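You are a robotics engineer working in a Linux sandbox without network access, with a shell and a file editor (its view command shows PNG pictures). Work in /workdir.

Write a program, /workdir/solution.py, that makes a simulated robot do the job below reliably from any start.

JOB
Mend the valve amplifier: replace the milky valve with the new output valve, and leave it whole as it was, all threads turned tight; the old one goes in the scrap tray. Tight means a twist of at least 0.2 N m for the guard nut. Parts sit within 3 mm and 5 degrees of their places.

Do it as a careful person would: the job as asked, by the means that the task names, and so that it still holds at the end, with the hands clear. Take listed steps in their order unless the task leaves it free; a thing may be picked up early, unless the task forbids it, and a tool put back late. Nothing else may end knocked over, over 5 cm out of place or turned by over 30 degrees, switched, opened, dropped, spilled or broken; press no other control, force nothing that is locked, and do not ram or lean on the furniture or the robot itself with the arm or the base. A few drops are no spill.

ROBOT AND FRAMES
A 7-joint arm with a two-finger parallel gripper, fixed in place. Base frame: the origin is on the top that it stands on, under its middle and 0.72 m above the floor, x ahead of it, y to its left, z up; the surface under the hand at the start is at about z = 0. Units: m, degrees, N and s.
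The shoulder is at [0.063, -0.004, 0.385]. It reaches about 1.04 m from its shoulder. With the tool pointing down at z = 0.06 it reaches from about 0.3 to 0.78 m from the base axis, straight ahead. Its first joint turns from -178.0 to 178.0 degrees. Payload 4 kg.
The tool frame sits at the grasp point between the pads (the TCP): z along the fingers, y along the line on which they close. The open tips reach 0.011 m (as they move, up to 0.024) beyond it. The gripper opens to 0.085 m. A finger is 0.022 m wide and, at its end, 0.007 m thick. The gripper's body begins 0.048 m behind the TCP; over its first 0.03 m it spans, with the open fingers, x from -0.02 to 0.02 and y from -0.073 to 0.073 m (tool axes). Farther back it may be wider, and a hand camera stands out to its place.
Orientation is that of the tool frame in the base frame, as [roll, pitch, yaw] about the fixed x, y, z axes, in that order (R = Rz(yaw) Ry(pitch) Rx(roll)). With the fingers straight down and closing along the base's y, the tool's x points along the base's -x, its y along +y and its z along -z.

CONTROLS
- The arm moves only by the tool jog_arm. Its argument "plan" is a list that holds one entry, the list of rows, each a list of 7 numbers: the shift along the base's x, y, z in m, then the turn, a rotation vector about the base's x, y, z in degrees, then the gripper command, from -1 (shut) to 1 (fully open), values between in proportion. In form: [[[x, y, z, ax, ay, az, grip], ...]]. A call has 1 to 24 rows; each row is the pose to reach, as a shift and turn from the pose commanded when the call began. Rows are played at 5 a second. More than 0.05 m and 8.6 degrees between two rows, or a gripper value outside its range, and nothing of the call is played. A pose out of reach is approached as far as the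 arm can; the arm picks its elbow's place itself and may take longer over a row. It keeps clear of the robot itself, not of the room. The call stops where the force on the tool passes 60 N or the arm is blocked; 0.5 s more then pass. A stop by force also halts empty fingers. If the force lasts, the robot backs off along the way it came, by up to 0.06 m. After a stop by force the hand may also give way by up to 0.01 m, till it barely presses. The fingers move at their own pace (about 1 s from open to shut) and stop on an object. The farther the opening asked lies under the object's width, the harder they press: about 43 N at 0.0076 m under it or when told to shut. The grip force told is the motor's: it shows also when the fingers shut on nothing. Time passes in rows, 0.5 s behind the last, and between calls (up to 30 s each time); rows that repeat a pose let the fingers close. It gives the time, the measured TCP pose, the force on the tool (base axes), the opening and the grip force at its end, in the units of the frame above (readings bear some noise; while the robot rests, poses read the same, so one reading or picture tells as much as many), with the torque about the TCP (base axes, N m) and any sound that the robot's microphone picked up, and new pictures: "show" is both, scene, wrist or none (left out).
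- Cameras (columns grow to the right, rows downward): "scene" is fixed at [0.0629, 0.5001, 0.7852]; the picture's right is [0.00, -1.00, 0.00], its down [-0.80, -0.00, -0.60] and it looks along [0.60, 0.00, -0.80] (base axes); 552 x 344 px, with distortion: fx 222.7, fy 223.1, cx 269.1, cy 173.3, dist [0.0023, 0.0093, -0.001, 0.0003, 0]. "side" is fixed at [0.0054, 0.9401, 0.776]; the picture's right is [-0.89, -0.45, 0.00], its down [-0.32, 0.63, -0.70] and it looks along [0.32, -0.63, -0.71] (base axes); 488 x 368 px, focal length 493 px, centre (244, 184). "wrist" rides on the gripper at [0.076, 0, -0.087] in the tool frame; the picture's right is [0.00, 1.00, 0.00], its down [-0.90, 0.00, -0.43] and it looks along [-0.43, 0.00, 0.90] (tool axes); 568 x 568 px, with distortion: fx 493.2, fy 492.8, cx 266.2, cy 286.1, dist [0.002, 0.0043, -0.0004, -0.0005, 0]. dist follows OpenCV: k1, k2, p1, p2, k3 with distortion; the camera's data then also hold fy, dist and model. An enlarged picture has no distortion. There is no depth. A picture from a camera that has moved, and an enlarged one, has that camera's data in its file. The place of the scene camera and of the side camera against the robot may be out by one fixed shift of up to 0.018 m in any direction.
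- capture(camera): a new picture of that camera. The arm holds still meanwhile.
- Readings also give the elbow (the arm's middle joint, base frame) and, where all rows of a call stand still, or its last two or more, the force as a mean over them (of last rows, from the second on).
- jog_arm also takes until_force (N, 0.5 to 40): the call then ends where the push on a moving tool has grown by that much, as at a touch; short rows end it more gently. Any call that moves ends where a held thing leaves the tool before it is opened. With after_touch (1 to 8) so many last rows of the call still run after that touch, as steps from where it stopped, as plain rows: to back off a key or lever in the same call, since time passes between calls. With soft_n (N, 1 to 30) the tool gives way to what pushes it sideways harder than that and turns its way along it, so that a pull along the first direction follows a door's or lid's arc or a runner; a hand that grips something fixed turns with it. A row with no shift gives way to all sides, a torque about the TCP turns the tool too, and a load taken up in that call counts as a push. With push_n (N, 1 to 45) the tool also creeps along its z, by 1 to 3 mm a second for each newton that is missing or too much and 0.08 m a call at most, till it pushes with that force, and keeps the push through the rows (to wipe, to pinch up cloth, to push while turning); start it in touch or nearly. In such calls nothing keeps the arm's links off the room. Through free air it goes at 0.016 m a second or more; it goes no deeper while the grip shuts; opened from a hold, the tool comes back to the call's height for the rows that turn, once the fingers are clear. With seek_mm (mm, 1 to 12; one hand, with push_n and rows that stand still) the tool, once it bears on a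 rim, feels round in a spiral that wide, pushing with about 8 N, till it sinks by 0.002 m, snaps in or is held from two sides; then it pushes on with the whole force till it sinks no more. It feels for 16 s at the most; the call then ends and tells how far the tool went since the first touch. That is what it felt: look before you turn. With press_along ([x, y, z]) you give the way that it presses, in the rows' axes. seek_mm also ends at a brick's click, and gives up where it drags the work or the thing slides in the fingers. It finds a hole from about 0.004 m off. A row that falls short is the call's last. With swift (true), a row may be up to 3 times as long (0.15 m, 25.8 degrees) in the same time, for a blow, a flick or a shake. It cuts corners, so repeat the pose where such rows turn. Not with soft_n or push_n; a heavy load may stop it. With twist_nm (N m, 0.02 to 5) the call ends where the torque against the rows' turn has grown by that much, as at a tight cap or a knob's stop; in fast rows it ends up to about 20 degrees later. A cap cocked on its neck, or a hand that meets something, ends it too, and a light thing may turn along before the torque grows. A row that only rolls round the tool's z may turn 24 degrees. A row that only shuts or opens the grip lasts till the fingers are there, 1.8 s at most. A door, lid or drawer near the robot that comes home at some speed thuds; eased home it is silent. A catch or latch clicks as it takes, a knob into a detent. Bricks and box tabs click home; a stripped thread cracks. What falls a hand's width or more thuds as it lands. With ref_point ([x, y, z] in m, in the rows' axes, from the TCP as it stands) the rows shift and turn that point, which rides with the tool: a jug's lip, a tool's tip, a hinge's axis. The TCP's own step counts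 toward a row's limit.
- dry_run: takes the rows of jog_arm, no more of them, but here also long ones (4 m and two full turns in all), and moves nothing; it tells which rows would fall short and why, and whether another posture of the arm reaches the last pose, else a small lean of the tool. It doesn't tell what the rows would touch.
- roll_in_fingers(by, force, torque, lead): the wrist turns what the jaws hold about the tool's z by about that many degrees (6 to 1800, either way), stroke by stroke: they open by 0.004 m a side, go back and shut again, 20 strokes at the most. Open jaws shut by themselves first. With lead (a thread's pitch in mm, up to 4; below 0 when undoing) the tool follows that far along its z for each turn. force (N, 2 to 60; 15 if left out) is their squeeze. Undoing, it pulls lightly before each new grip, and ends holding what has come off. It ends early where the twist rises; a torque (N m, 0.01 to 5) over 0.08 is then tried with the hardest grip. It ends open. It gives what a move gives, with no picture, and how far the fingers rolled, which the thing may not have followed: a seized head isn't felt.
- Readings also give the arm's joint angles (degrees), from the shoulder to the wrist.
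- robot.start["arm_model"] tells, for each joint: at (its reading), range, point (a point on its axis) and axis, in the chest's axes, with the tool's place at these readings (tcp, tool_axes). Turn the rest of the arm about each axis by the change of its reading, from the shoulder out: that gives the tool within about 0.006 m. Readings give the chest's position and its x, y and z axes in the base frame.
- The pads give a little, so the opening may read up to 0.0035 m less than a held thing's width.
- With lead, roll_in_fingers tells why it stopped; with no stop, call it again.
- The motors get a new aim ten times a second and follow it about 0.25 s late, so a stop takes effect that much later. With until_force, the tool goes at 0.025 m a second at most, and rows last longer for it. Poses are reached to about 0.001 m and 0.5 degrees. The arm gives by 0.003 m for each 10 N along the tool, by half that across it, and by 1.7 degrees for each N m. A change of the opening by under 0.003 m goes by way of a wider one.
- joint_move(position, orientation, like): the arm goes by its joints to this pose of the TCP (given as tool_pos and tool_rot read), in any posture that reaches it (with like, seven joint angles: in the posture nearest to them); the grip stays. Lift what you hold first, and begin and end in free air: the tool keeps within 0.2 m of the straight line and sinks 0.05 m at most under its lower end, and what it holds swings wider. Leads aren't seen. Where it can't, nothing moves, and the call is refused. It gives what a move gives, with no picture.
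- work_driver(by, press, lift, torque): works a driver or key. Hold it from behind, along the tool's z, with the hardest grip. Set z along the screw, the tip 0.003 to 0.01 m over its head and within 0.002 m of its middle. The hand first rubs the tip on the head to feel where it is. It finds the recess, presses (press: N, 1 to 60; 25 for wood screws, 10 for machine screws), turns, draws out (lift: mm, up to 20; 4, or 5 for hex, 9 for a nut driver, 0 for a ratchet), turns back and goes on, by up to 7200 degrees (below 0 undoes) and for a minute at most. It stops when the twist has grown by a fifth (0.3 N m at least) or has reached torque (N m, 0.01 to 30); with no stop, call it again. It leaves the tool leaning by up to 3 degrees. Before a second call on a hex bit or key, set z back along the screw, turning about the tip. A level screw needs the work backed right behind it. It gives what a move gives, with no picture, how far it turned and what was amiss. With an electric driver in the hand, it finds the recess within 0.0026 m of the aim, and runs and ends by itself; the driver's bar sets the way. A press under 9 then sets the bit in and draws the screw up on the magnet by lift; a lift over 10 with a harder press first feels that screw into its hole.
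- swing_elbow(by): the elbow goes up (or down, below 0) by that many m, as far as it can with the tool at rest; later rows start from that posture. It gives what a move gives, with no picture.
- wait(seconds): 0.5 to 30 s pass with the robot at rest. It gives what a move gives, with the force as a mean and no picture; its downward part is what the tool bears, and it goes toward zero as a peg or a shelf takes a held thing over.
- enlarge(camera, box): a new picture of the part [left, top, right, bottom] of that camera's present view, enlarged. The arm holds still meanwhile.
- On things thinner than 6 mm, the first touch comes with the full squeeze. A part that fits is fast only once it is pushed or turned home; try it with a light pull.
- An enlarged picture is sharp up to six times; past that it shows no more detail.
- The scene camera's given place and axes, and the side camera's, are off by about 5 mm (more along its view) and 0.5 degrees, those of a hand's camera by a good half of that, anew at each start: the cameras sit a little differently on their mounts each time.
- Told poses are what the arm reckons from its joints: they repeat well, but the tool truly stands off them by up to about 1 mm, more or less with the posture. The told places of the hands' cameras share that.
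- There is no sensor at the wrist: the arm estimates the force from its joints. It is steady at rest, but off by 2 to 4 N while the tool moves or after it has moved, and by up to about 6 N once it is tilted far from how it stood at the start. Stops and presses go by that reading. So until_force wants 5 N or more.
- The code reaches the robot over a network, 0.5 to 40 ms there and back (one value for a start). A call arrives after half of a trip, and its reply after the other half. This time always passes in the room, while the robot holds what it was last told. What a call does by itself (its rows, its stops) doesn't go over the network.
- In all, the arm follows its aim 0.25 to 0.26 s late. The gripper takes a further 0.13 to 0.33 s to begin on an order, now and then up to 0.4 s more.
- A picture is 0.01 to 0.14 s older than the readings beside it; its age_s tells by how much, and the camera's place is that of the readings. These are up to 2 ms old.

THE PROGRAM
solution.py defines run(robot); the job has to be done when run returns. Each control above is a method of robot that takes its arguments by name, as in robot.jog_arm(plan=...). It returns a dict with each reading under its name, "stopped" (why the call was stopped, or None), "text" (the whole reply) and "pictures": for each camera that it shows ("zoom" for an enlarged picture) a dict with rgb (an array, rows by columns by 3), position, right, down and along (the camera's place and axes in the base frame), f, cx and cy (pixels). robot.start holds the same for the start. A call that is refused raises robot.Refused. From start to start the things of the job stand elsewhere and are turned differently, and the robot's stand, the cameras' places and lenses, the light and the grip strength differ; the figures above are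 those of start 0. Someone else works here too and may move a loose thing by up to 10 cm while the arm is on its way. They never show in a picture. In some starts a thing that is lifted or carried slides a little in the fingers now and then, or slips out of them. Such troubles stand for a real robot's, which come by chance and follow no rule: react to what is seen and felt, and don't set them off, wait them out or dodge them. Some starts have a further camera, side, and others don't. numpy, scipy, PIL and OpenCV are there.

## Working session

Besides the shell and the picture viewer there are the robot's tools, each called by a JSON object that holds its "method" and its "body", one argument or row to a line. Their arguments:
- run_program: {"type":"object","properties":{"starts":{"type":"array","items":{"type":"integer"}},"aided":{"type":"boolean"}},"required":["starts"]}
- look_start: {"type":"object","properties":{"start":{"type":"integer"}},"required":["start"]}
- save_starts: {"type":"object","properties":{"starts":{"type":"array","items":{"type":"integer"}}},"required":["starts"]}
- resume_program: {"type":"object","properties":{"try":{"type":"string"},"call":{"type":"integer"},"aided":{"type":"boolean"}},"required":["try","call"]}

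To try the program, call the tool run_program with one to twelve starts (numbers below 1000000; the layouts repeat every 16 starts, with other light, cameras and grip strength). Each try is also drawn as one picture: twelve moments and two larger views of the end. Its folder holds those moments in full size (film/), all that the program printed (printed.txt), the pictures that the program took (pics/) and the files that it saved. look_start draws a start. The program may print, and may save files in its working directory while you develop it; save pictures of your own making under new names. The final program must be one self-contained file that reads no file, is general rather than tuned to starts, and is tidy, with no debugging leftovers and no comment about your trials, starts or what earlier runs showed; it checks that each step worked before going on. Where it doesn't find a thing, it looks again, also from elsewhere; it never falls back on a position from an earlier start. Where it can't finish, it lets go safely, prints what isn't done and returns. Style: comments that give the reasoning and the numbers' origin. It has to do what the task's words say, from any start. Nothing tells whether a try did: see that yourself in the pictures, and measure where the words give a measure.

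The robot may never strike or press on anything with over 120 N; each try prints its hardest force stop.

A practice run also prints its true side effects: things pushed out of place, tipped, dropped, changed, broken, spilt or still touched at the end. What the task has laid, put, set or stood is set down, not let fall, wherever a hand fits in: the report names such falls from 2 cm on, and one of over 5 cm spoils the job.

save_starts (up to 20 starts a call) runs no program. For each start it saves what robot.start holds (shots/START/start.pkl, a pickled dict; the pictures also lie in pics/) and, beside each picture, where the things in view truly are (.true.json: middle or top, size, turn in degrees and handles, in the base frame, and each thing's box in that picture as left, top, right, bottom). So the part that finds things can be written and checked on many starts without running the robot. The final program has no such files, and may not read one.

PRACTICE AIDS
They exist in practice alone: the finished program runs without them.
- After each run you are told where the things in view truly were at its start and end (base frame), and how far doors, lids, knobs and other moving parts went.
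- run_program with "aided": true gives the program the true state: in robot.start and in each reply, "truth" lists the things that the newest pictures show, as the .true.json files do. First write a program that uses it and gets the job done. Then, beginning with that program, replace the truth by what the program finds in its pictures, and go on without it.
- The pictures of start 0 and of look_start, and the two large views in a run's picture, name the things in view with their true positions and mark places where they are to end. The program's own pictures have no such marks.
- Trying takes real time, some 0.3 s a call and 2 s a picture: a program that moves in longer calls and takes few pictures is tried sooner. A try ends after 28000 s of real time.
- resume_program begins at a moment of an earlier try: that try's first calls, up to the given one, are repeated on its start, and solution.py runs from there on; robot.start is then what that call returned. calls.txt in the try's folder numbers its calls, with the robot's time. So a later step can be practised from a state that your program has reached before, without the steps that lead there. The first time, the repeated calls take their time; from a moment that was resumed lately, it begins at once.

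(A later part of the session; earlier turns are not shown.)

```bash
cd /workdir && cat src/p4_hand.py src/p5_parts.py
```

```text
# ---------------------------------------------------------------- moving the hand

def hide_fingers(view, tool, opening):
    """Leave the pads, and the links behind them, out of a picture from the hand camera."""
    skin = hand_skin(opening)
    for side in (1, -1):
        finger = skin[(side * skin[:, 1] > 0) & (skin[:, 2] > -0.045)]
        link = finger[:, 2] < fingertip(opening) - 0.039
        view.hide(place(tool, finger[link]))
        view.hide(place(tool, finger[~link]))


class Hand:
    """Moves the tool, takes pictures, and keeps track of what is in the way."""

    def __init__(self, robot):
        self.robot = robot
        self.chain = Chain(robot.start)
        self.part = None               # the part in the fingers
        self.held = np.eye(4)          # its pose in the tool frame
        self.heard = ""                # the sounds picked up since this was last emptied
        self.note(robot.start)
        self.aim = self.tool           # the pose last commanded: rows count from it
        self.opening = FULL_OPENING    # the opening last commanded
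        pictures = robot.start["pictures"]
        self.solids = robot_solids([p["position"] for name, p in pictures.items() if name != "wrist"])
        self.whole = View(pictures["wrist"])
        self.lens = inverse(self.tool) @ self.whole.camera
        self.mount = np.eye(4)         # how far the hand camera is off its told place

    def note(self, reply):
        """Take in the readings of a reply."""
        turn = Rotation.from_euler("xyz", reply["tool_rot"], degrees=True)
        self.tool = pose(reply["tool_pos"], turn.as_rotvec(degrees=True))
        self.joints = np.array(reply["joint angles"])
        self.width = reply["gripper_width"]
        self.heard += str(reply.get("heard", ""))
        return reply

    def watch_part(self):
        """Keep track of the part held, and raise Lost if the fingers have shut without it."""
        part = self.part
        if part is not None:
            part.near = place(self.tool @ self.held, part.middle)
            if self.width < part.widths[0] - 0.004:
                self.part, part.astray = None, True
                raise Lost(f"the {part.name} slipped out of the fingers")

    def play(self, steps, **options):
        """Play steps of (shift, turn, opening).  Tells why they stopped, or None."""
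        rows = [[*map(float, shift), *map(float, turn),
                 float(np.clip(2 * opening / FULL_OPENING - 1, -1, 1))]
                for shift, turn, opening in steps]
        reply = self.note(self.robot.jog_arm(plan=[rows], **options))
        shift, turn, self.opening = steps[-1]
        stopped = reply["stopped"] or ("out of reach" if "out of reach" in reply["text"] else None)
        if stopped and "until_force" in options and shift.any():
            # The command stays on the rows' line, as far along it as the tool got.
            share = gap(self.aim, self.tool)[0] @ shift / (shift @ shift)
            self.aim = shifted(turned(self.aim, share * turn), share * shift)
        elif stopped or "push_n" in options:
            self.aim = self.tool
        else:
            self.aim = shifted(turned(self.aim, turn), shift)
        self.watch_part()
        return stopped

    def grip(self, opening):
        self.play([(np.zeros(3), np.zeros(3), opening)])

    def move(self, target, stride=0.03, **options):
        """Go straight to a pose, by at most this stride a row.  Tells why it stopped, or None."""
        while True:
            shift, turn = gap(self.aim, target)
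            count = int(max(np.linalg.norm(shift) / stride, np.linalg.norm(turn) / 7)) + 1
            stopped = self.play([(shift * k / count, turn * k / count, self.opening)
                                 for k in range(1, min(count, 24) + 1)], **options)
            if stopped or count <= 24:
                return stopped

    def glide(self, target):
        """A straight move through what should be free air."""
        stopped = self.move(target)
        if stopped:
            raise Failure("the arm was stopped on its way: " + stopped)

    def feel(self, target, force=7, stride=0.003):
        """Go slowly toward a pose until something pushes back.  Tells how far short it ends.

        The force reading jumps by up to 4 N as the arm sets off, so a stop counts only if a
        second go gets no farther.
        """
        way = unit(target[:3, 3] - self.aim[:3, 3])
        short = np.inf
        while True:
            stopped = self.move(target, stride, until_force=force)
            before, short = short, gap(self.tool, target)[0] @ way
            if not stopped or short > before - 0.002:
                return short

    def spin(self, angle, rise=0.0):
        """Turn the downward tool about its own axis.  At over 12 degrees a row the last joint
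        can't keep up, and the elbow swings far out."""
        count = int(np.ceil(abs(angle) / 12))
        stopped = self.play([(rise * k / count * Z, angle * k / count * Z, self.opening)
                             for k in range(1, count + 1)])
        if stopped:
            raise Failure("the hand was stopped in turning: " + stopped)

    def roll(self, **options):
        """Turn what lies between the fingers stroke by stroke.  Tells what came of it."""
        reply = self.note(self.robot.roll_in_fingers(**options))
        self.aim, self.opening = self.tool, self.width
        return reply["text"]

    def seek(self, radius, force):
        """Feel round in a spiral for the hole that the part held belongs in, and push it in."""
        self.play([(np.zeros(3), np.zeros(3), self.opening)], seek_mm=1000 * radius,
                  push_n=force, press_along=[0, 0, -1])

    # ---- keeping clear

    def clearance(self, tool, skin, but=()):
        """The least distance from these points of the tool frame to anything in the room."""
        points = place(tool, skin)
        return min(s.distances(points).min() for name, s in self.solids.items() if name not in but)

    def arm_clearance(self, q):
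        """The same for the upper arm and the forearm, whose radius is about 0.055 m."""
        _, joints, _ = self.chain.forward(q)
        t = span(0, 1, 0.1)[:, None]
        links = np.vstack([joints[a] + t * (joints[b] - joints[a]) for a, b in ((1, 3), (3, 5))])
        return self.clearance(np.eye(4), links) - 0.055

    def posture(self, tool):
        """The strain and the joint angles of the easiest clear posture for a pose, or (inf, None).

        The same pose gives the same posture, so the error of the told pose, which goes with
        the posture, repeats too.
        """
        best = (np.inf, None)
        for swing in (0, 25, -25, 50, -50, 75, -75):
            if best[0] < abs(swing):
                break
            for q in self.chain.postures(tool, swing):
                room = self.arm_clearance(q)
                strain = self.chain.strain(q) + 2000 * max(0, 0.06 - room)
                if room > 0.025 and strain < best[0]:
                    best = (strain, q)
        return best

    def easiest(self, choices, opening, least=0.002, but=()):
        """The best of some (cost, tool pose) that the hand can come down to, or None.

        Each millimetre of room under 6 more than the least counts as much as 10 of strain.
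        """
        skin, best = hand_skin(opening), (np.inf, None)
        for cost, tool in sorted(choices, key=lambda choice: choice[0]):
            if cost >= best[0]:
                break
            above = shifted(tool, HOVER * Z)
            room = min(self.clearance(tool, skin, (*but, *FLOORS)),
                       self.clearance(above, skin, but)) - least
            cost += 1e4 * max(0, 0.006 - room)
            if room > 0 and cost < best[0]:
                cost += max(self.posture(tool)[0], self.posture(above)[0])
                best = min(best, (cost, tool), key=lambda choice: choice[0])
        return best[1]

    def way_is_clear(self, postures, skin):
        """Whether all keeps its distance while the joints turn evenly from posture to posture."""
        along = [first + t * (last - first) for first, last in zip(postures, postures[1:])
                 for t in span(0, 1, 2 / max(np.abs(last - first).max(), 2))]
        room = min(0.05, *[self.arm_clearance(q) - 0.005 for q in (postures[0], postures[-1])])
        return all(self.clearance(self.chain.forward(q)[0], skin) > 0.018
                   and self.arm_clearance(q) > room
                   for q in np.random.default_rng(0).permutation(along))

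    def lifts(self, tool, q, heights):
        """For each height, the pose and the posture lifted straight up to it or as far as can be."""
        found = []
        for height in heights:
            higher = shifted(tool, max(height - tool[2, 3], 0) * Z)
            reached = self.chain.follow(q, higher)
            if reached is not None and self.chain.slack(reached) > min(0, self.chain.slack(q)) - 1 \
                    and reached[3] > min(q[3], LEAST_BEND) - 1:
                tool, q = higher, reached
            found.append((tool, q))
        return found

    def swing(self, q, target=None):
        """Go to a posture by the joints.  In legs of 45 degrees the arm keeps to the way checked."""
        first, count = self.joints, int(np.abs(q - self.joints).max() / 45) + 1
        for k in range(1, count + 1):
            like = first + (q - first) * k / count
            leg = target if k == count and target is not None else self.chain.forward(like)[0]
            angles = Rotation.from_matrix(leg[:3, :3]).as_euler("xyz", degrees=True)
            reply = self.note(self.robot.joint_move(
                position=leg[:3, 3].tolist(), orientation=angles.tolist(), like=like.tolist()))
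            self.aim = self.tool if reply["stopped"] else leg
            self.watch_part()
            if reply["stopped"]:
                raise Failure("the arm was stopped on its way: " + reply["stopped"])

    def travel(self, target, rises=(0, 10, 20, 40)):
        """Go to a pose in free air by the lowest clear way: straight up, across by the joints,
        and straight down.  Where that isn't enough, the shoulder raises the arm in between."""
        skin = hand_skin(self.width)
        if self.part is not None:
            skin = np.vstack([skin, place(self.held, self.part.skin)])
        goal = self.posture(target)[1]
        if goal is None:
            raise Failure("the place is out of the arm's reach")
        heights = np.arange(min(self.aim[2, 3], target[2, 3]), 0.55, 0.02)
        ends = zip(heights, self.lifts(self.aim, self.joints, heights), self.lifts(target, goal, heights))
        ways = [(height + 0.015 * rise, rise, first, last)
                for height, first, last in ends for rise in rises]
        for _, rise, (first, q_first), (last, q_last) in sorted(ways, key=lambda way: way[0]):
            between = [self.chain.raised(q, rise) for q in (q_first, q_last) if rise]
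            if self.way_is_clear([q_first, *between, q_last], skin):
                break
        else:
            raise Failure("there is no clear way for the arm")
        if first[2, 3] > self.aim[2, 3] + 1e-3:
            self.glide(first)
        try:
            for q in between:
                self.swing(q)
            self.swing(q_last, last)
        except self.robot.Refused:  # the robot's own check keeps other margins
            if len(rises) == 1:
                raise Failure("the robot finds no way for the arm")
            return self.travel(target, rises[1:])
        if last[2, 3] > target[2, 3] + 1e-3:
            self.glide(target)

    # ---- looking

    def look(self, around=None, radius=0.0):
        """A picture from the hand camera; given a point, enlarged to show that radius round it."""
        camera = self.tool @ self.lens
        if around is None:
            picture = self.robot.capture(camera="wrist")["pictures"]["wrist"]
        else:
            self.whole.camera = camera @ self.mount
            limit = min(self.whole.clear.shape) - 1
            half = min(radius * self.whole.scale(around), limit / 2)
            middle = np.clip(self.whole.pixels(around), half, limit - half)
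            box = [int(v) for v in (*(middle - half), *(middle + half))]
            picture = self.robot.enlarge(camera="wrist", box=box)["pictures"]["zoom"]
        # A picture's own told place isn't quite rigid with the tool, which is what matters here.
        view = View({**picture, "position": camera[:3, 3]}, self.mount)
        hide_fingers(view, self.tool, self.width)
        return view

    def look_down_on(self, point, distance=0.3):
        """A picture of a point from as nearly straight above as the arm gets, or None."""
        choices = []
        for lean in (5, 15, 25, 35):
            for side in range(0, 360, 45):
                along = place(pose(turn=lean * level(side + 90)), -Z)
                for near in (0, 0.05):
                    eye = point - (distance - near) * along
                    for up in self.outward(point) + np.array([0, -60, 60]):
                        camera = frame(eye, along, np.cross(along, level(up)))
                        choices.append((2 * lean + 500 * near, camera @ inverse(self.lens)))
        tool = self.easiest(choices, FULL_OPENING, least=0.03)
        if tool is None:
            return None
        self.travel(tool)
        self.grip(FULL_OPENING)
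        return self.look()

    def outward(self, point):
        """The azimuth of the downward tool's x with the last joint in the middle of its range."""
        return azimuth(point - self.chain.points[0])


# ---------------------------------------------------------------- the loose parts

class Part:
    """A loose part: where it was last known to be, and how it is found and gripped.

    Each kind of part tells:
        skin, middle   points on it and its middle, in its own frame
        rest           how high that frame lies over what the part lies on
        opening        how far the fingers open for it
        widths         between which widths they read when they hold it
        sure           the score that a spot must pass to be this part
        parking        where it is best laid aside, in the amplifier's frame
    """

    def __init__(self, name, at):
        self.name = name
        self.pose = at              # where it last lay
        self.near = self.centre()   # where it last was, lying or carried
        self.astray = False         # whether it has to be looked for

    def centre(self):
        return place(self.pose, self.middle)

    def solid(self):
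        return Solid(self.pose, *zip(self.skin.min(0), self.skin.max(0)))

    def lying(self, point, yaw):
        """Its pose when it lies on this point."""
        return pose(point + self.rest * Z, yaw * Z)

    def measure(self, hand):
        """Its pose in the tool frame, as far as the hand camera can tell it."""
        return hand.held


class Nut(Part):
    skin = tube_skin(NUT_RADIUS, (-NUT_HEIGHT, 0), 0.006)
    middle = -NUT_HEIGHT / 2 * Z
    rest = NUT_HEIGHT
    opening = 0.036
    widths = (0.022, 0.028)
    sure = 0.75
    parking = (-0.22, -0.2, 0)
    grip_height = fingertip(0.026) - NUT_HEAD - 0.0005  # the pads just cover the knurled head

    def __init__(self, name, seat):
        super().__init__(name, seat)
        self.seat = seat    # its pose when it is fully home
        self.undone = 0     # how many turns it is from there, or None when it is off its thread

    def yaws(self, along, outward):
        return outward + np.array([0, 180])

    def spot(self, view, places):
        return spot_nut(view, places)

    def sight(self, hand):
        """Its pose as seen from just above the grasp, or None if it isn't there."""
        view = hand.look(self.centre(), 0.04)
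        score, rough = spot_nut(view, self.pose[:3, 3] + square(0.012, 0.004))
        if score < self.sure:
            return None
        seen, _, _ = fit([view], [view.unblackness()], nut_outline, rough,
                         (0.003, 0.003, 0, 0, 0, 0), (0.003, 0.002, 0.001, 0.0007))
        return shifted(self.pose, gap(self.pose, seen)[0])

    def grasps(self):
        return [(0, downward(self.pose[:3, 3] + self.grip_height * Z, yaw))
                for yaw in range(0, 360, 15)]


class Guard(Part):
    skin = box_skin(*np.outer(GUARD_HALF, [-1, 1]), (-GUARD_DEPTH, 0), 0.01)
    middle = -GUARD_DEPTH / 2 * Z
    rest = GUARD_DEPTH
    opening = 0.068
    widths = (0.046, 0.053)
    sure = 0.55
    parking = (-0.02, -0.18, 0)
    grip_height = fingertip(0.05) - GUARD_DEPTH + 0.003  # the tips end 3 mm above its edges

    def yaws(self, along, outward):
        return along + np.array([0, 180])

    def spot(self, view, places):
        score, T = spot_guard(view, places, np.arange(0, 180, 10))
        return score, T if T[:3, 0] @ self.pose[:3, 0] > 0 else turned(T, 180 * Z)

    def fit(self, view, guess, spread):
        """Its pose from its edges, or None if too few of them are where they should be."""
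        T, _, share = fit([view], [-view.yellowness()], guard_outline, guess, spread,
                          (0.006, 0.004, 0.003, 0.002, 0.0012, 0.001))
        return T if share > 0.45 else None

    def sight(self, hand):
        return self.fit(hand.look(), self.pose, (0.005, 0.005, 0.002, 1, 2, 2))

    def measure(self, hand):
        seen = self.fit(hand.look(), hand.tool @ hand.held, (0.005, 0.001, 0.003, 0.5, 4, 0.5))
        return hand.held if seen is None else inverse(hand.tool) @ seen

    def grasps(self):
        return [(0, self.pose @ frame(self.grip_height * Z, -Z, side * X)) for side in (1, -1)]


class Valve(Part):
    skin = np.vstack([tube_skin(0.01, (0, BASE_SPAN[0]), 0.006),
                      tube_skin(BASE_RADIUS, (BASE_SPAN[0], VALVE_LENGTH), 0.006)])
    middle = VALVE_LENGTH / 2 * Z
    rest = (BASE_RADIUS + GLASS_RADIUS) / 2
    opening = 0.039
    widths = (0.026, 0.034)
    sure = 0.55
    parking = (-0.12, -0.26, 0)

    def lying(self, point, yaw):
        return frame(point + self.rest * Z - VALVE_LENGTH / 2 * level(yaw), level(yaw), -Z)

    def yaws(self, along, outward):
        return outward + np.array([180, 135, 225, 100, 260])

    def spot(self, view, places):
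        return spot_valve(view, places)

    def sight(self, hand):
        score, seen = spot_valve(hand.look(), self.centre() + square(0.012, 0.004))
        return seen if score > self.sure and seen[:3, 2] @ self.pose[:3, 2] > 0.95 else None

    def measure(self, hand):
        guess = hand.tool @ hand.held
        view = hand.look(place(guess, 0.03 * Z), 0.045)
        seen, _, share = fit([view], [view.warmth()], valve_outline, guess,
                             (0.004, 0.001, 0.006, 0.5, 5, 0),
                             (0.008, 0.005, 0.003, 0.002, 0.001, 0.0007))
        if share < 0.4:
            return hand.held
        # The picture tells the place along the axis well, but the depth between the pads only
        # to 3 mm and the lean to 3 degrees; within that, the grasp tells them better.
        shift, turn = gap(np.eye(4), inverse(guess) @ seen)
        if abs(shift[0]) < 0.003 and abs(turn[1]) < 3:
            return hand.held @ pose(shift[2] * Z)
        return inverse(hand.tool) @ seen

    @staticmethod
    def grasp(lean, along=GLASS_MIDDLE, roll=0):
        """The tool's pose in the valve's frame: it comes along x, `lean` degrees off the valve's
        axis, with the camera over the base, and the tips' lowest corner 11 mm past the axis.
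        Rolled about that axis one tip goes lower, so then they go less deep."""
        c, s, _ = level(lean)
        depth = 0.011 - 0.02 * abs(level(roll)[1])
        back = fingertip(0.03) * s + 0.011 * abs(c) - depth
        return pose(turn=roll * Z) @ frame((along + back * c / s) * Z - back * X,
                                           s * X - c * Z, -s * Z - c * X)

    def grasps(self):
        """First those across the glass, with which it goes between the other valves and lies
        flat in the tray; then any that lifts it, to lay it down where such a grasp fits."""
        good = [(3 * abs(lean - 70) + 3 * abs(roll) + 3000 * abs(along - GLASS_MIDDLE),
                 self.pose @ self.grasp(lean, along, roll))
                for lean, roll, along in product((60, 65, 70, 80), (0, 10, -10),
                                                 (0.05, GLASS_MIDDLE, 0.064))]
        ends = (np.eye(4), pose(VALVE_LENGTH * Z, 180 * X))
        other = [(200 + abs(lean - 90) + 3 * abs(roll) + 1000 * abs(along - VALVE_LENGTH / 2),
                  self.pose @ end @ self.grasp(lean, along, roll))
                 for lean, roll, along, end in product(range(45, 121, 15), range(-20, 21, 10),
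                                                       span(0.022, 0.067, 0.012), ends)]
        return good + other
```

```bash
cd /workdir && cat src/p6_job.py
```

```text
# ---------------------------------------------------------------- handling any part

class Bench:
    """Finds the amplifier, and finds, picks up and lays down loose parts about it."""

    def __init__(self, robot):
        self.hand = Hand(robot)
        self.amp = np.eye(4)    # the amplifier's frame
        self.front = None       # a picture of the table in front of it

    def settle_amplifier(self, amp):
        self.amp = amp
        self.hand.solids.update(bench_solids(amp))

    def settle(self, part, at):
        """Note where a part lies."""
        part.pose, part.astray = at, False
        part.near = part.centre()
        self.hand.solids[part.name] = part.solid()

    # ---- finding

    def views_of_room(self):
        """The pictures of the start, then pictures from high over the table all round."""
        robot = self.hand.robot
        yield [View(picture) for picture in robot.start["pictures"].values()]
        for side in (0, 45, -45, 80, -90):
            with suppress(Failure):
                self.hand.travel(downward(0.5 * level(side) + 0.5 * Z, side))
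            yield [self.hand.look(), View(robot.capture(camera="scene")["pictures"]["scene"])]

    def locate_amplifier(self):
        """Find it roughly, then exactly by its guard.  Seeing the guard from three sides also
        tells how the hand camera sits on its mount."""
        hand = self.hand
        for views in self.views_of_room():
            score, amp = max(map(spot_amplifier, views), key=lambda found: found[0])
            if score < 0.45:
                continue
            self.settle_amplifier(amp)
            view = hand.look_down_on(place(amp, GUARD_TOP * Z), 0.32)
            if view is None:
                continue
            places = place(amp, square(0.05, 0.004) + GUARD_TOP * Z)
            score, guard = spot_guard(view, places, azimuth(amp[:3, 0]) + np.arange(-8, 9, 2), True)
            if score < 0.6:
                continue
            self.settle_amplifier(shifted(guard, -GUARD_TOP * Z))
            views = [view]
            for side in azimuth(guard[:3, 0]) + np.array([90, 180, 270]):
                tool = downward(guard[:3, 3] + 0.105 * Z + 0.02 * level(side), side)
                if hand.easiest([(0, tool)], FULL_OPENING) is not None:
                    hand.travel(tool)
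                    views.append(hand.look())
            guard, mount, share = fit(
                views, [-view.yellowness() for view in views], guard_outline, guard,
                (0.005, 0.005, 0, 0, 0, 1), (0.005, 0.004, 0.003, 0.002, 0.0012, 0.001),
                mount_spread=(0.003, 0.003, 0.004, 0.4, 0.4, 0.4))
            if share > 0.5:
                hand.mount = mount
                return self.settle_amplifier(shifted(guard, -GUARD_TOP * Z))
        raise Failure("the amplifier is nowhere to be seen")

    def resting_places(self, centre, radius, floors):
        """A grid of points round a centre, each on whichever of these floors lies under it."""
        points = centre * [1, 1, 0] + square(radius, 0.006)
        for solid in (self.hand.solids[name] for name in floors if name in self.hand.solids):
            over = solid.distances(points * [1, 1, 0] + (solid.top - 0.001) * Z) < 0
            points[over, 2] = np.maximum(points[over, 2], solid.top)
        return points

    def survey(self, near, floors, but=()):
        """Pictures from above a point, then from ever farther round it, with the other known
        things left out; with each, the resting places that it shows, the nearest first."""
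        for centre in near * [1, 1, 0] + np.vstack([np.zeros(3), 0.15 * ring(6), 0.35 * ring(10)]):
            view = self.hand.look_down_on(centre)
            if view is None:
                continue
            for name, solid in self.hand.solids.items():
                if name not in (*floors, *but) and solid.top < 0.2:
                    view.hide(solid.corners())
            for radius in (0.03, 0.15):
                places = self.resting_places(centre, radius, floors)
                yield view, places[view.lookup(view.clear, view.pixels(places))[1]]

    def find(self, part):
        """Look for a part.  One that has fallen from above the amplifier may lie on it."""
        self.hand.solids.pop(part.name, None)
        floors = FLOORS + ("chassis", "guard") * bool(part.near[2] > CHASSIS_TOP)
        for view, places in self.survey(part.near, floors):
            score, seen = part.spot(view, places + part.rest * Z)
            if score > part.sure:
                return self.settle(part, seen)
        raise Failure(f"the {part.name} is nowhere to be seen")

    # ---- picking up

    def close_on(self, part, opening=SHUT):
        """Shut the fingers on a part.  Raises Lost, with them open, unless they read its width."""
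        hand = self.hand
        hand.grip(opening)
        if not part.widths[0] < hand.width < part.widths[1]:
            hand.grip(part.opening)
            raise Lost(f"the fingers missed the {part.name}")
        # The pads draw it into the plane midway between them.
        x, _, z, origin = (inverse(hand.tool) @ part.pose)[:3].T
        across = np.cross(Y, z)
        hand.held = frame(origin * [1, 0, 1], z * [1, 0, 1], across if across @ x > 0 else -across)
        hand.part = part
        hand.solids.pop(part.name, None)

    def reach_for(self, part, grasp):
        """Come down on a grasp and shut the fingers.  Raises Lost if the part isn't there."""
        if self.hand.feel(grasp) > 0.004:
            raise Lost(f"the fingers landed on something by the {part.name}")
        self.close_on(part)

    def take_hold(self, part):
        """Grip a part that lies loose.  Since it may have been moved, it is looked at once more
        from just above the grasp, and looked for if it isn't there."""
        hand = self.hand
        for _ in range(8):
            if part.astray:
                self.find(part)
            grasp = hand.easiest(part.grasps(), part.opening, but=(part.name,))
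            if grasp is None:
                self.nudge(part)
                continue
            hand.grip(part.opening)
            hand.travel(shifted(grasp, HOVER * Z))
            seen = part.sight(hand)
            if seen is None:
                part.astray = True
                continue
            grasp = seen @ inverse(part.pose) @ grasp
            self.settle(part, seen)
            if hand.easiest([(0, grasp)], part.opening, 0, (part.name,)) is not None:
                hand.glide(shifted(grasp, HOVER * Z))
                return self.reach_for(part, grasp)
        raise Failure(f"the fingers can't get at the {part.name}")

    def rise(self):
        """Go straight up out of a tight place."""
        if self.hand.feel(shifted(self.hand.aim, HOVER * Z), force=15, stride=0.005) > 0.01:
            raise Failure("the hand is caught")

    def rake(self, part, way, length):
        """The pose from which the shut fingers can push a part this way and this far, with
        nothing in their way or the part's, to where there is a grasp; or None."""
        hand, but = self.hand, (part.name, *FLOORS)
        stroke = [pose(s * way) for s in span(0, length, 0.02)]
        grasps = [(cost, stroke[-1] @ grasp) for cost, grasp in part.grasps()]
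        if (min(hand.clearance(T @ part.pose, part.skin, but) for T in stroke[1:]) < 0.002
                or hand.easiest(grasps, part.opening, 0.012, but[:1]) is None):
            return None
        rear = part.centre() - np.ptp(place(part.pose, part.skin) @ way) / 2 * way
        rear[2] = place(part.pose, part.skin)[:, 2].min() + 0.007
        skin, across, choices = hand_skin(SHUT), np.cross(Z, way), []
        for lean, side, face, aside in product((5, 15, 25), range(0, 360, 45), (1, -1), (0, 1, -1)):
            tool = frame(rear - RUN_UP * way + 0.004 * aside * across,
                         place(pose(turn=lean * level(side)), -Z), face * across)
            tool = tool @ pose(-fingertip(SHUT) * Z)
            room = min(hand.clearance(T @ tool, skin, but) for T in stroke + [pose((length + 0.02) * way)])
            if room > 0.003:
                choices.append((lean + 10 * abs(aside) + 1e4 * max(0, 0.01 - room), tool))
        return hand.easiest(choices, SHUT)

    def nudge(self, part):
        """Push a part that the fingers can't get round to where they can."""
        hand = self.hand
        ways = [unit(way * [1, 1, 0]) for axis in part.pose[:3, 2::-1].T if abs(axis[2]) < 0.5
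                for way in (axis, -axis)]
        for length, way in product((0.04, 0.07, 0.1), ways):
            tool = self.rake(part, way, length)
            if tool is not None:
                hand.grip(SHUT)
                hand.travel(shifted(tool, HOVER * Z))
                if hand.feel(tool) < 0.004:
                    # The fingers' backs stand about 15 mm ahead of their middle.
                    hand.feel(shifted(tool, (RUN_UP - 0.015 + length) * way), force=8)
                    hand.glide(shifted(hand.aim, -0.012 * way))
                self.rise()
                part.near, part.astray = part.centre() + length * way, True
                return
        raise Failure(f"the fingers can't get at the {part.name}")

    # ---- laying down

    def open_hand(self, at):
        """Let go of the part held, which rests at this pose."""
        hand = self.hand
        part, hand.part = hand.part, None
        self.settle(part, at)
        hand.grip(part.opening)

    def set_down(self, tool):
        """Lower the part held until it rests, and let go.  Tells whether the place was free."""
        hand = self.hand
        lying = tool @ hand.held
        hand.travel(shifted(tool, HOVER * Z))
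        hand.held = hand.part.measure(hand)
        if hand.easiest([(0, lying @ inverse(hand.held))], hand.part.opening) is not None:
            tool = lying @ inverse(hand.held)  # it may have slid in the fingers
            hand.glide(shifted(tool, HOVER * Z))
        free = hand.feel(shifted(tool, -0.02 * Z)) < 0.02 + 0.015
        if free:
            self.open_hand(lying)
        self.rise()
        return free

    def park(self):
        """Lay the part held on bare table in front of the board, well away from the rest."""
        hand, part = self.hand, self.hand.part
        wanted = place(self.amp, part.parking)
        image = self.front.unblackness()
        least = np.median(image) - 0.7  # shade takes off up to 0.4, a thing or the floor over 1
        choices = []
        for point, yaw in product(place(self.amp, patch((-0.32, 0.12), (-0.32, -0.14), 0, 0.02)),
                                  part.yaws(azimuth(self.amp[:3, 0]), hand.outward(wanted))):
            lying = part.lying(point, yaw)
            values, clear = self.front.lookup(image, self.front.pixels(place(lying, 1.2 * part.skin)))
            bare = clear.all() and values.min() > least
            if bare and hand.clearance(lying, part.skin, ("table",)) > 0.025:
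                choices.append((1000 * np.linalg.norm(point - wanted), lying @ inverse(hand.held)))
        for _ in range(4):
            tool = hand.easiest(choices, part.opening, least=0.015)
            if tool is None:
                break
            if self.set_down(tool):
                return
            choices = [c for c in choices if np.linalg.norm(gap(c[1], tool)[0]) > 0.06]
        raise Failure(f"there is no free place for the {part.name}")

    def persist(self, attempt):
        """Do something; each time its part is lost, get clear and begin it again."""
        for _ in range(10):
            try:
                return attempt()
            except Lost as trouble:
                print(f"Trying again: {trouble}.")
                self.rise()
        raise Failure("it keeps going wrong")


# ---------------------------------------------------------------- the job

class Job(Bench):
    """The steps of the repair."""

    def __init__(self, robot):
        super().__init__(robot)
        self.nuts = []
        self.guard = self.old = self.new = None
        self.home = None    # the guard's pose on its studs
        self.tray = None    # the scrap tray's frame
        self.socket = None  # a valve's pose in the milky one's socket

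    def take_stock(self):
        """Find all that the job needs before anything is taken apart."""
        self.locate_amplifier()
        self.home = self.amp @ pose(GUARD_TOP * Z)
        self.guard = Guard("guard", self.home)
        self.nuts = [Nut(name, self.home @ pose((x, 0, NUT_HEIGHT)))
                     for name, x in zip(("first nut", "second nut"), STUDS_X)]
        for part in (*self.nuts, self.guard):
            self.settle(part, part.pose)
        self.settle_tray(self.amp @ pose((*TRAY_AT, 0)))
        self.new = Valve("new valve", self.amp @ pose((*STAND_AT, 0)))  # the search begins here
        self.find(self.new)
        self.front = self.hand.look_down_on(place(self.amp, (-0.1, -0.19, 0)), 0.42)
        if self.front is None:
            raise Failure("the table in front of the amplifier is out of reach")

    # ---- nuts

    def over_stud(self, nut, turn):
        """Bring the hand over a nut's stud, turned this far from the middle of its range.  Gives
        the tool's pose for the nut when it is fully home."""
        hand, top = self.hand, nut.seat[:3, 3]
        tool = downward(top + nut.grip_height * Z, hand.outward(top))
        hand.travel(shifted(tool, HOVER * Z))
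        hand.spin(turn)
        return turned(tool, turn * Z)

    def stroke(self, nut, angle):
        """Turn the nut held, following its thread; a positive angle undoes it."""
        self.hand.spin(angle, NUT_PITCH * angle / 360)
        nut.undone += angle / 360

    def regrip(self, nut, angle, opening=SHUT):
        """Let go of a nut on its thread, turn the hand back by this angle, and grip it again."""
        self.open_hand(shifted(nut.seat, nut.undone * NUT_PITCH * Z))
        self.hand.spin(angle, nut.pose[2, 3] + nut.grip_height - self.hand.aim[2, 3])
        self.close_on(nut, opening)

    def nut_holds(self):
        """Pull lightly on the nut held.  If it isn't on its thread, it comes 12 mm up."""
        before = self.hand.aim
        if self.hand.feel(shifted(before, 0.012 * Z), force=6, stride=0.002) < 0.006:
            return False
        self.hand.move(before)
        return True

    def unscrew(self, nut):
        self.hand.grip(nut.opening)
        home = self.over_stud(nut, -STROKE / 2)
        self.reach_for(nut, shifted(home, nut.undone * NUT_PITCH * Z))
        for _ in range(2 * NUT_TURNS * 360 // STROKE):
            self.stroke(nut, STROKE)
            if nut.undone >= NUT_TURNS:
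                nut.undone = None
                if not self.nut_holds():
                    return
                nut.undone = NUT_TURNS - STROKE / 360
            self.regrip(nut, -STROKE)
        raise Failure(f"the {nut.name} doesn't come off")

    def lift_nut(self, nut):
        if nut.undone is None:
            self.take_hold(nut)
        else:
            self.unscrew(nut)
        self.rise()

    def take_off_nut(self, k):
        self.lift_nut(self.nuts[k])
        self.park()

    def start_nut(self, nut):
        """Set the nut held on its stud and give it a first stroke.  Tells whether it took."""
        hand = self.hand
        self.over_stud(nut, STROKE / 2)
        entry = shifted(nut.seat, NUT_TURNS * NUT_PITCH * Z)
        tool = shifted(hand.aim, gap(hand.aim @ hand.held, entry)[0])
        # It drops onto the stud from up to 1 mm off; it is least sure to be central along the pads.
        for x, y in 0.0013 * np.array([(0, 0), (1, 0), (-1, 0), (0, 1), (0, -1), (2, 0), (-2, 0)]):
            hand.glide(shifted(tool @ pose((x, y, 0)), 0.01 * Z))
            hand.feel(shifted(tool @ pose((x, y, 0)), -0.008 * Z), force=6, stride=0.002)
            hand.move(shifted(hand.aim, -0.0015 * Z))  # the arm gives: this presses with 5 N
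            hand.spin(-STROKE, -NUT_PITCH * STROKE / 360)
            hand.move(shifted(hand.aim, 0.0015 * Z))
            if self.nut_holds():
                nut.undone = NUT_TURNS - STROKE / 360
                return True
            hand.spin(STROKE)
        return False

    def tighten(self, nut):
        """Turn a nut that is nearly home till it resists.  The torque reading may be 0.15 N m
        out, so twice the 0.2 N m that counts as tight is asked."""
        hand = self.hand
        self.open_hand(nut.seat)
        hand.spin(STROKE / 2)
        for _ in range(3):
            if "rose to the torque" in hand.roll(by=720, force=20, torque=0.4, lead=1000 * NUT_PITCH):
                nut.undone = 0
                return
        raise Failure(f"the {nut.name} doesn't get tight")

    def put_on_nut(self, k):
        nut = self.nuts[k]
        self.lift_nut(nut)
        if not self.start_nut(nut):
            self.rise()
            self.park()
            raise Lost(f"the {nut.name} didn't take on its thread")
        while nut.undone > 1:  # all but the last turn, with a light grip that can't strip the thread
            self.regrip(nut, STROKE, 0.02)
            self.stroke(nut, -STROKE)
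        self.tighten(nut)
        self.rise()

    # ---- guard

    def take_off_guard(self):
        """Its place is noted as the camera sees it from the grasp, as it will again at the end."""
        hand, guard = self.hand, self.guard
        self.take_hold(guard)
        hand.held = guard.measure(hand)
        shift, turn = gap(self.home, hand.tool @ hand.held)
        if np.linalg.norm(shift) < 0.003 and np.linalg.norm(turn) < 2:
            self.home = hand.tool @ hand.held
        self.rise()
        self.park()

    def put_on_guard(self):
        hand, guard = self.hand, self.guard
        self.take_hold(guard)
        self.rise()
        ends = [(0, T @ inverse(hand.held)) for T in (self.home, turned(self.home, 180 * Z))]
        tool = hand.easiest(ends, guard.opening)
        if tool is None:
            raise Failure("the guard's place is out of reach")
        home = tool @ hand.held
        hand.travel(shifted(tool, HOVER * Z))
        for _ in range(6):
            hand.held = guard.measure(hand)
            tool = home @ inverse(hand.held)
            hand.glide(shifted(tool, 0.02 * Z))
            # On the studs' tips it stands 8 mm or more too high.
            if hand.feel(shifted(tool, -0.005 * Z)) > 0.005 + 0.003:
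                hand.seek(0.003, 10)
            if hand.tool[2, 3] < tool[2, 3] + 0.003:
                self.open_hand(home)
                self.rise()
                seen = guard.sight(hand)
                if seen is None or np.linalg.norm(gap(seen, home)[0]) > 0.004:
                    raise Lost("the guard doesn't sit in its place")
                return
            hand.glide(shifted(hand.aim, 0.015 * Z))
        self.park()
        raise Lost("the guard didn't go over its studs")

    # ---- valves

    def domes(self):
        """How light the top of what stands in each socket is."""
        height = VALVE_SEAT + VALVE_LENGTH
        view = self.hand.look_down_on(place(self.amp, height * Z), 0.2)
        if view is None:
            raise Failure("the valves can't be seen")
        top = square(0.007, 0.001) + (height - 0.002) * Z
        return {x: np.median(view.lookup(view.light(), view.pixels(place(self.amp, top + x * X)))[0])
                for x in SOCKETS_X}

    def find_milky_valve(self):
        """A sound valve has a dark mirror in its dome; where air has got in, that turns white."""
        domes = self.domes()
        x = max(domes, key=domes.get)
        if domes[x] < sorted(domes.values())[1] + 0.3:
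            raise Failure("no valve looks milky")
        self.socket = self.amp @ pose((x, 0, VALVE_SEAT), 90 * Z)
        self.old = Valve("milky valve", self.socket)
        del self.hand.solids["valve", x]
        self.settle(self.old, self.socket)

    def at_socket(self, valve, held):
        """The tool's pose with a valve, held so, home in the socket; None if there is no room.
        The hand comes from the front, between the other two valves."""
        seats = [(abs(yaw), turned(self.socket, yaw * Z) @ inverse(held)) for yaw in range(-10, 11, 5)]
        return self.hand.easiest(seats, valve.opening, 0.001, (valve.name,))

    def pull(self, valve):
        hand = self.hand
        self.settle(valve, self.socket)
        grasp = self.at_socket(valve, inverse(Valve.grasp(70)))
        if grasp is None:
            raise Failure("the socket is out of reach")
        hand.grip(valve.opening)
        hand.travel(shifted(grasp, (HOVER + 0.02) * Z))
        try:
            self.reach_for(valve, grasp)
        except Lost:
            valve.near, valve.astray = valve.near - 0.04 * self.amp[:3, 1], True
            raise
        hand.move(shifted(hand.aim, 0.025 * Z), 0.002, until_force=35)  # it takes some 12 N
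        if hand.tool[2, 3] < grasp[2, 3] + 0.015:
            raise Failure(f"the {valve.name} doesn't come out")

    def lift_valve(self, valve):
        """A valve that was last in or over the socket is felt for there first."""
        if np.linalg.norm((valve.near - self.socket[:3, 3])[:2]) < 0.015:
            self.pull(valve)
        else:
            self.take_hold(valve)
        self.rise()

    def settle_tray(self, tray):
        self.tray = tray
        self.hand.solids.update(tray_solids(tray))

    def find_tray(self):
        for view, places in self.survey(self.tray[:3, 3], FLOORS, (*tray_solids(self.tray), self.old.name)):
            score, tray = spot_tray(view, places * [1, 1, 0])
            if score > 0.7:
                return self.settle_tray(tray)
        raise Failure("the scrap tray is nowhere to be seen")

    def scrap_milky_valve(self):
        hand, valve = self.hand, self.old
        self.lift_valve(valve)
        lyings = [valve.lying(place(self.tray, TRAY_FLOOR * Z), yaw) for yaw in range(0, 360, 15)]
        tool = hand.easiest([(0, T @ inverse(hand.held)) for T in lyings
                             if hand.clearance(T, valve.skin, FLOORS) > 0.006], valve.opening)
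        if tool is None or not self.set_down(tool):
            self.park()
        self.find_tray()
        self.find(valve)
        if (np.abs(place(inverse(self.tray), valve.centre())[:2]) > TRAY_HALF).any():
            raise Lost("the milky valve isn't in the tray")

    def plug_in_new_valve(self):
        hand, valve = self.hand, self.new
        self.lift_valve(valve)
        hand.held = valve.measure(hand)
        tool = self.at_socket(valve, hand.held)
        if tool is None or hand.width > 2 * GLASS_RADIUS + 0.001:
            self.park()
            raise Lost("the new valve has to be gripped another way")
        hand.travel(shifted(tool, (HOVER + 0.02) * Z))
        hand.held = valve.measure(hand)
        tool = self.at_socket(valve, hand.held)
        if tool is not None:
            hand.glide(shifted(tool, HOVER * Z))
            hand.heard = ""
            # On top of the socket it stands 12 mm high; in it, 4 mm, till some 13 N snap it home.
            if hand.feel(shifted(tool, -0.005 * Z)) > 0.005 + 0.008:
                hand.seek(0.006, 20)
            if "snap" not in hand.heard:
                hand.move(shifted(hand.aim, -0.012 * Z), 0.001, until_force=22)
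            if "snap" in hand.heard:
                hand.move(shifted(hand.aim, (hand.tool[2, 3] - hand.aim[2, 3]) * Z))
                self.open_hand(self.socket)
                return self.rise()
        self.rise()
        self.park()
        raise Lost("the new valve didn't snap into its socket")

    # ---- the whole

    def withdraw(self):
        """Leave the hand high over the amplifier, clear of everything."""
        self.hand.look_down_on(place(self.amp, GUARD_TOP * Z), 0.32)

    def give_up(self):
        """Lay the part held aside, or else let go of it where it rests, and get the hand clear."""
        hand = self.hand
        troubles = (Failure, Lost, hand.robot.Refused)
        with suppress(*troubles):
            if hand.part is not None:
                self.rise()
                self.park()
        with suppress(*troubles):
            if hand.part is not None:
                hand.feel(shifted(hand.aim, -hand.aim[2, 3] * Z))
                self.open_hand(hand.tool @ hand.held)
        with suppress(*troubles):
            self.rise()
            self.withdraw()

    def steps(self):
        """The order is that of the leaflet behind the amplifier."""
        return [("find the amplifier and the new valve", self.take_stock),
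                ("take off the first nut", partial(self.take_off_nut, 0)),
                ("take off the second nut", partial(self.take_off_nut, 1)),
                ("take off the guard", self.take_off_guard),
                ("find the milky valve", self.find_milky_valve),
                ("find the scrap tray", self.find_tray),
                ("put the milky valve in the scrap tray", self.scrap_milky_valve),
                ("plug in the new valve", self.plug_in_new_valve),
                ("put the guard back", self.put_on_guard),
                ("tighten the second nut", partial(self.put_on_nut, 1)),
                ("tighten the first nut", partial(self.put_on_nut, 0)),
                ("withdraw the hand", self.withdraw)]


def run(robot):
    job = Job(robot)
    steps = job.steps()
    for k, (name, step) in enumerate(steps):
        try:
            job.persist(step)
        except (Failure, Lost, robot.Refused) as trouble:
            print(f"Could not {name}: {trouble}.")
            print("Not done:", "; ".join(name for name, _ in steps[k:]))
            return job.give_up()
    print("The amplifier is mended.")
```

```bash
cd /workdir && cat dev/mk.py dev/lib.py dev/e31.py && ls && ls dev && ls tries 2>/dev/null | tail -50
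```

```text
#!/usr/bin/env python3
# mk.py [final] | [run=DIR first=K] [last=K] [skip=a,b] [extra=file]
import sys,glob,base64,pickle
a=dict(x.split('=') if '=' in x else (x,1) for x in sys.argv[1:])
s=''.join(open(f).read() for f in sorted(glob.glob('/workdir/src/p*.py')))
if 'final' not in a:
    s+=open('/workdir/dev/wrap.py').read()+'\n'+open('/workdir/dev/main.py').read()
    if 'run' in a:
        b=open(f"/workdir/runs/{a['run']}/state{a['first']}.pk",'rb').read()
        s+=f"\nSTATE={base64.b64encode(b)!r}\nFIRST={a['first']}\n"; print('resume at call',pickle.loads(b)['ncall'])
    if 'last' in a: s+=f"\nLAST={a['last']}\n"
    if 'skip' in a: s+=f"\nSKIP=({a['skip']},)\n"
    if 'extra' in a: s+='\n'+open(a['extra']).read()
open('/workdir/solution.py','w').write(s)
compile(s,'solution.py','exec'); print(len(s.splitlines()),'lines')
import sys,time,glob,pickle,json; sys.path.insert(0,'/workdir/dev')
from lay import layout
exec(''.join(open(f).read() for f in sorted(glob.glob('/workdir/src/p*.py'))))
np.set_printoptions(precision=2,suppress=True,linewidth=200)
def overlay(view,outline,T,mount=np.eye(4),up=2,gain=1.5,crop=30):
    im=cv2.resize(np.clip(view.rgb[...,::-1]*gain,0,255).astype(np.uint8),None,fx=up,fy=up,interpolation=cv2.INTER_CUBIC)
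    if T is None: return im
    M=inverse(view.camera@mount)@T
    px=view.project(place(M,outline(inverse(M)[:3,3])[0]))
    ok=view.lookup(view.clear,px)[1]
    for p,o in zip(px,ok): cv2.circle(im,tuple(np.round(((p+0.5)*up-0.5)*16).astype(int).tolist()),12,(0,255,0) if o else (255,0,255),-1,cv2.LINE_AA,4)
    if crop:
        lo=np.maximum((px.min(0)-crop)*up,0).astype(int); hi=((px.max(0)+crop)*up).astype(int)
        if (hi>lo+10).all() and lo[0]<im.shape[1]-10 and lo[1]<im.shape[0]-10: im=im[lo[1]:hi[1],lo[0]:hi[0]]
    return im
def tile(ims,cols,size,path='/tmp/m.png',labels=None):
    out=np.zeros((size[1]*((len(ims)+cols-1)//cols),size[0]*cols,3),np.uint8)
    for k,im in enumerate(ims):
        s=min(size[0]/im.shape[1],size[1]/im.shape[0]); im=cv2.resize(im,None,fx=s,fy=s,interpolation=cv2.INTER_AREA)[:size[1],:size[0]].copy()
        if labels: cv2.putText(im,str(labels[k]),(2,12),0,0.42,(0,255,255),1)
        y,x=k//cols*size[1],k%cols*size[0]; out[y:y+im.shape[0],x:x+im.shape[1]]=im
    cv2.imwrite(path,out)
def mm(a,b):
    d,r=gap(a,b); return np.r_[d*1000,r]
def load(path,mount=None):
    d=pickle.load(open(path,'rb')); d['rgb']=cv2.imdecode(np.frombuffer(d['rgb'],np.uint8),1)
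    tool=pose(d['tool_pos'],Rotation.from_euler('xyz',d['tool_rot'],degrees=True).as_rotvec(degrees=True))
    d['position']=place(tool,d.get('lens',[0.0763,0,-0.0867]))
    v=View(d,mount if mount is not None else d['mount'] if d.get('mount') is not None else np.eye(4)); v.d=d; v.tag=d['tag']
    v.tool=pose(d['tool_pos'],Rotation.from_euler('xyz',d['tool_rot'],degrees=True).as_rotvec(degrees=True)); v.width=d['width']
    hide_fingers(v,v.tool,v.width); return v
def tr(v,name,near=None):
    c=[t for t in v.d['truth'] or [] if t['name']==name]
    if near is not None: c.sort(key=lambda t:np.linalg.norm(np.array(t['centre'])-near))
    return c[0] if c else None
def views(run,tag=None):
    out=[]
    for f in sorted(glob.glob(f'/workdir/runs/{run}/v[0-9]*.pkl')):
        t=pickle.load(open(f,'rb'))['tag']
        if tag is None or t.startswith(tag): v=load(f); v.name=f.split('runs/')[1][:-4]; out.append(v)
    return out
def run(robot):
    r=Spy(robot); r.note=lambda *a:print('#',*a,file=r.log,flush=True)
    job=Job(r); hand=r.hand=job.hand; r.mount=lambda:hand.mount
    job.take_stock(); job.persist(lambda:job.take_off_nut(0)); nut=job.nuts[0]
    out=[]; home=nut.centre()
    def T(): return r.T('guard nut',nut.centre())
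    hand.look_down_on(home)
    for k in range(40):
        try:
            t=T(); c=np.array(t['centre']); 
            if 20<t['tilt']<160: out.append('RIM'); break
            nut.pose=pose([c[0],c[1],NUT_HEIGHT]); g=downward([c[0],c[1],fingertip(0.026)+0.001],hand.outward(c))
            hand.solids.pop(nut.name,None)
            hand.grip(nut.opening)
            if np.linalg.norm(gap(hand.aim,g)[0])>0.06 or np.linalg.norm(gap(hand.aim,g)[1])>5: hand.travel(shifted(g,0.03*Z))
            else: hand.glide(shifted(g,0.015*Z))
            hand.glide(shifted(g,0.015*Z)); hand.move(g,0.005); job.close_on(nut)
            rel=lambda:place(inverse(hand.tool),T()['centre'])*1000
            p0=rel(); t0=r.t; z0=hand.tool[2,3]
            hand.move(shifted(g,0.12*Z),0.012); hand.move(shifted(g,0.10*Z),0.005); hand.move(shifted(g,0.03*Z),0.02)
            d=rel()-p0; s='-' if np.linalg.norm(d)<2 else 's%.0f'%d[2]
            out.append(s+('i' if t['tilt']>90 else ''))
            hand.move(shifted(g,(max(d[2],0)/1000+0.001)*Z),0.01); job.open_hand(nut.pose); hand.move(shifted(g,0.015*Z))
        except Lost as e:
            h=hand.tool[2,3]-z0; dt=r.t-t0; w=hand.width
            if w>0.005: hand.feel(shifted(g,-0.005*Z)); hand.grip(0.04); hand.move(shifted(g,0.03*Z))
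            r.wait(seconds=1.5); hand.look_down_on(c*[1,1,0]); t1=T()
            out.append('LOST(%s dt%.1f h%.0f w%.0f d%s tilt%s>%s)'%(str(e)[-12:],dt,h*1000,w*1000,np.round((np.array(t1['centre'])-c)*1000).astype(int).tolist(),t['tilt'],t1['tilt']))
            if np.linalg.norm((np.array(t1['centre'])-home)[:2])>0.09: break
        except Failure as e:
            out.append('FAIL '+str(e)); break
    print(*out)
dev
pics
runs
shots
solution.py
src
start0
tab.py
base.py
e1.py
e10.py
e2.py
e20.py
e21.py
e3.py
e30.py
e31.py
e4.py
e5.py
e6.py
e7.py
e8.py
e9.py
feas.py
feas2.py
lay.py
lib.py
main.py
meas.py
mk.py
mock.py
mont.py
wrap.py
```

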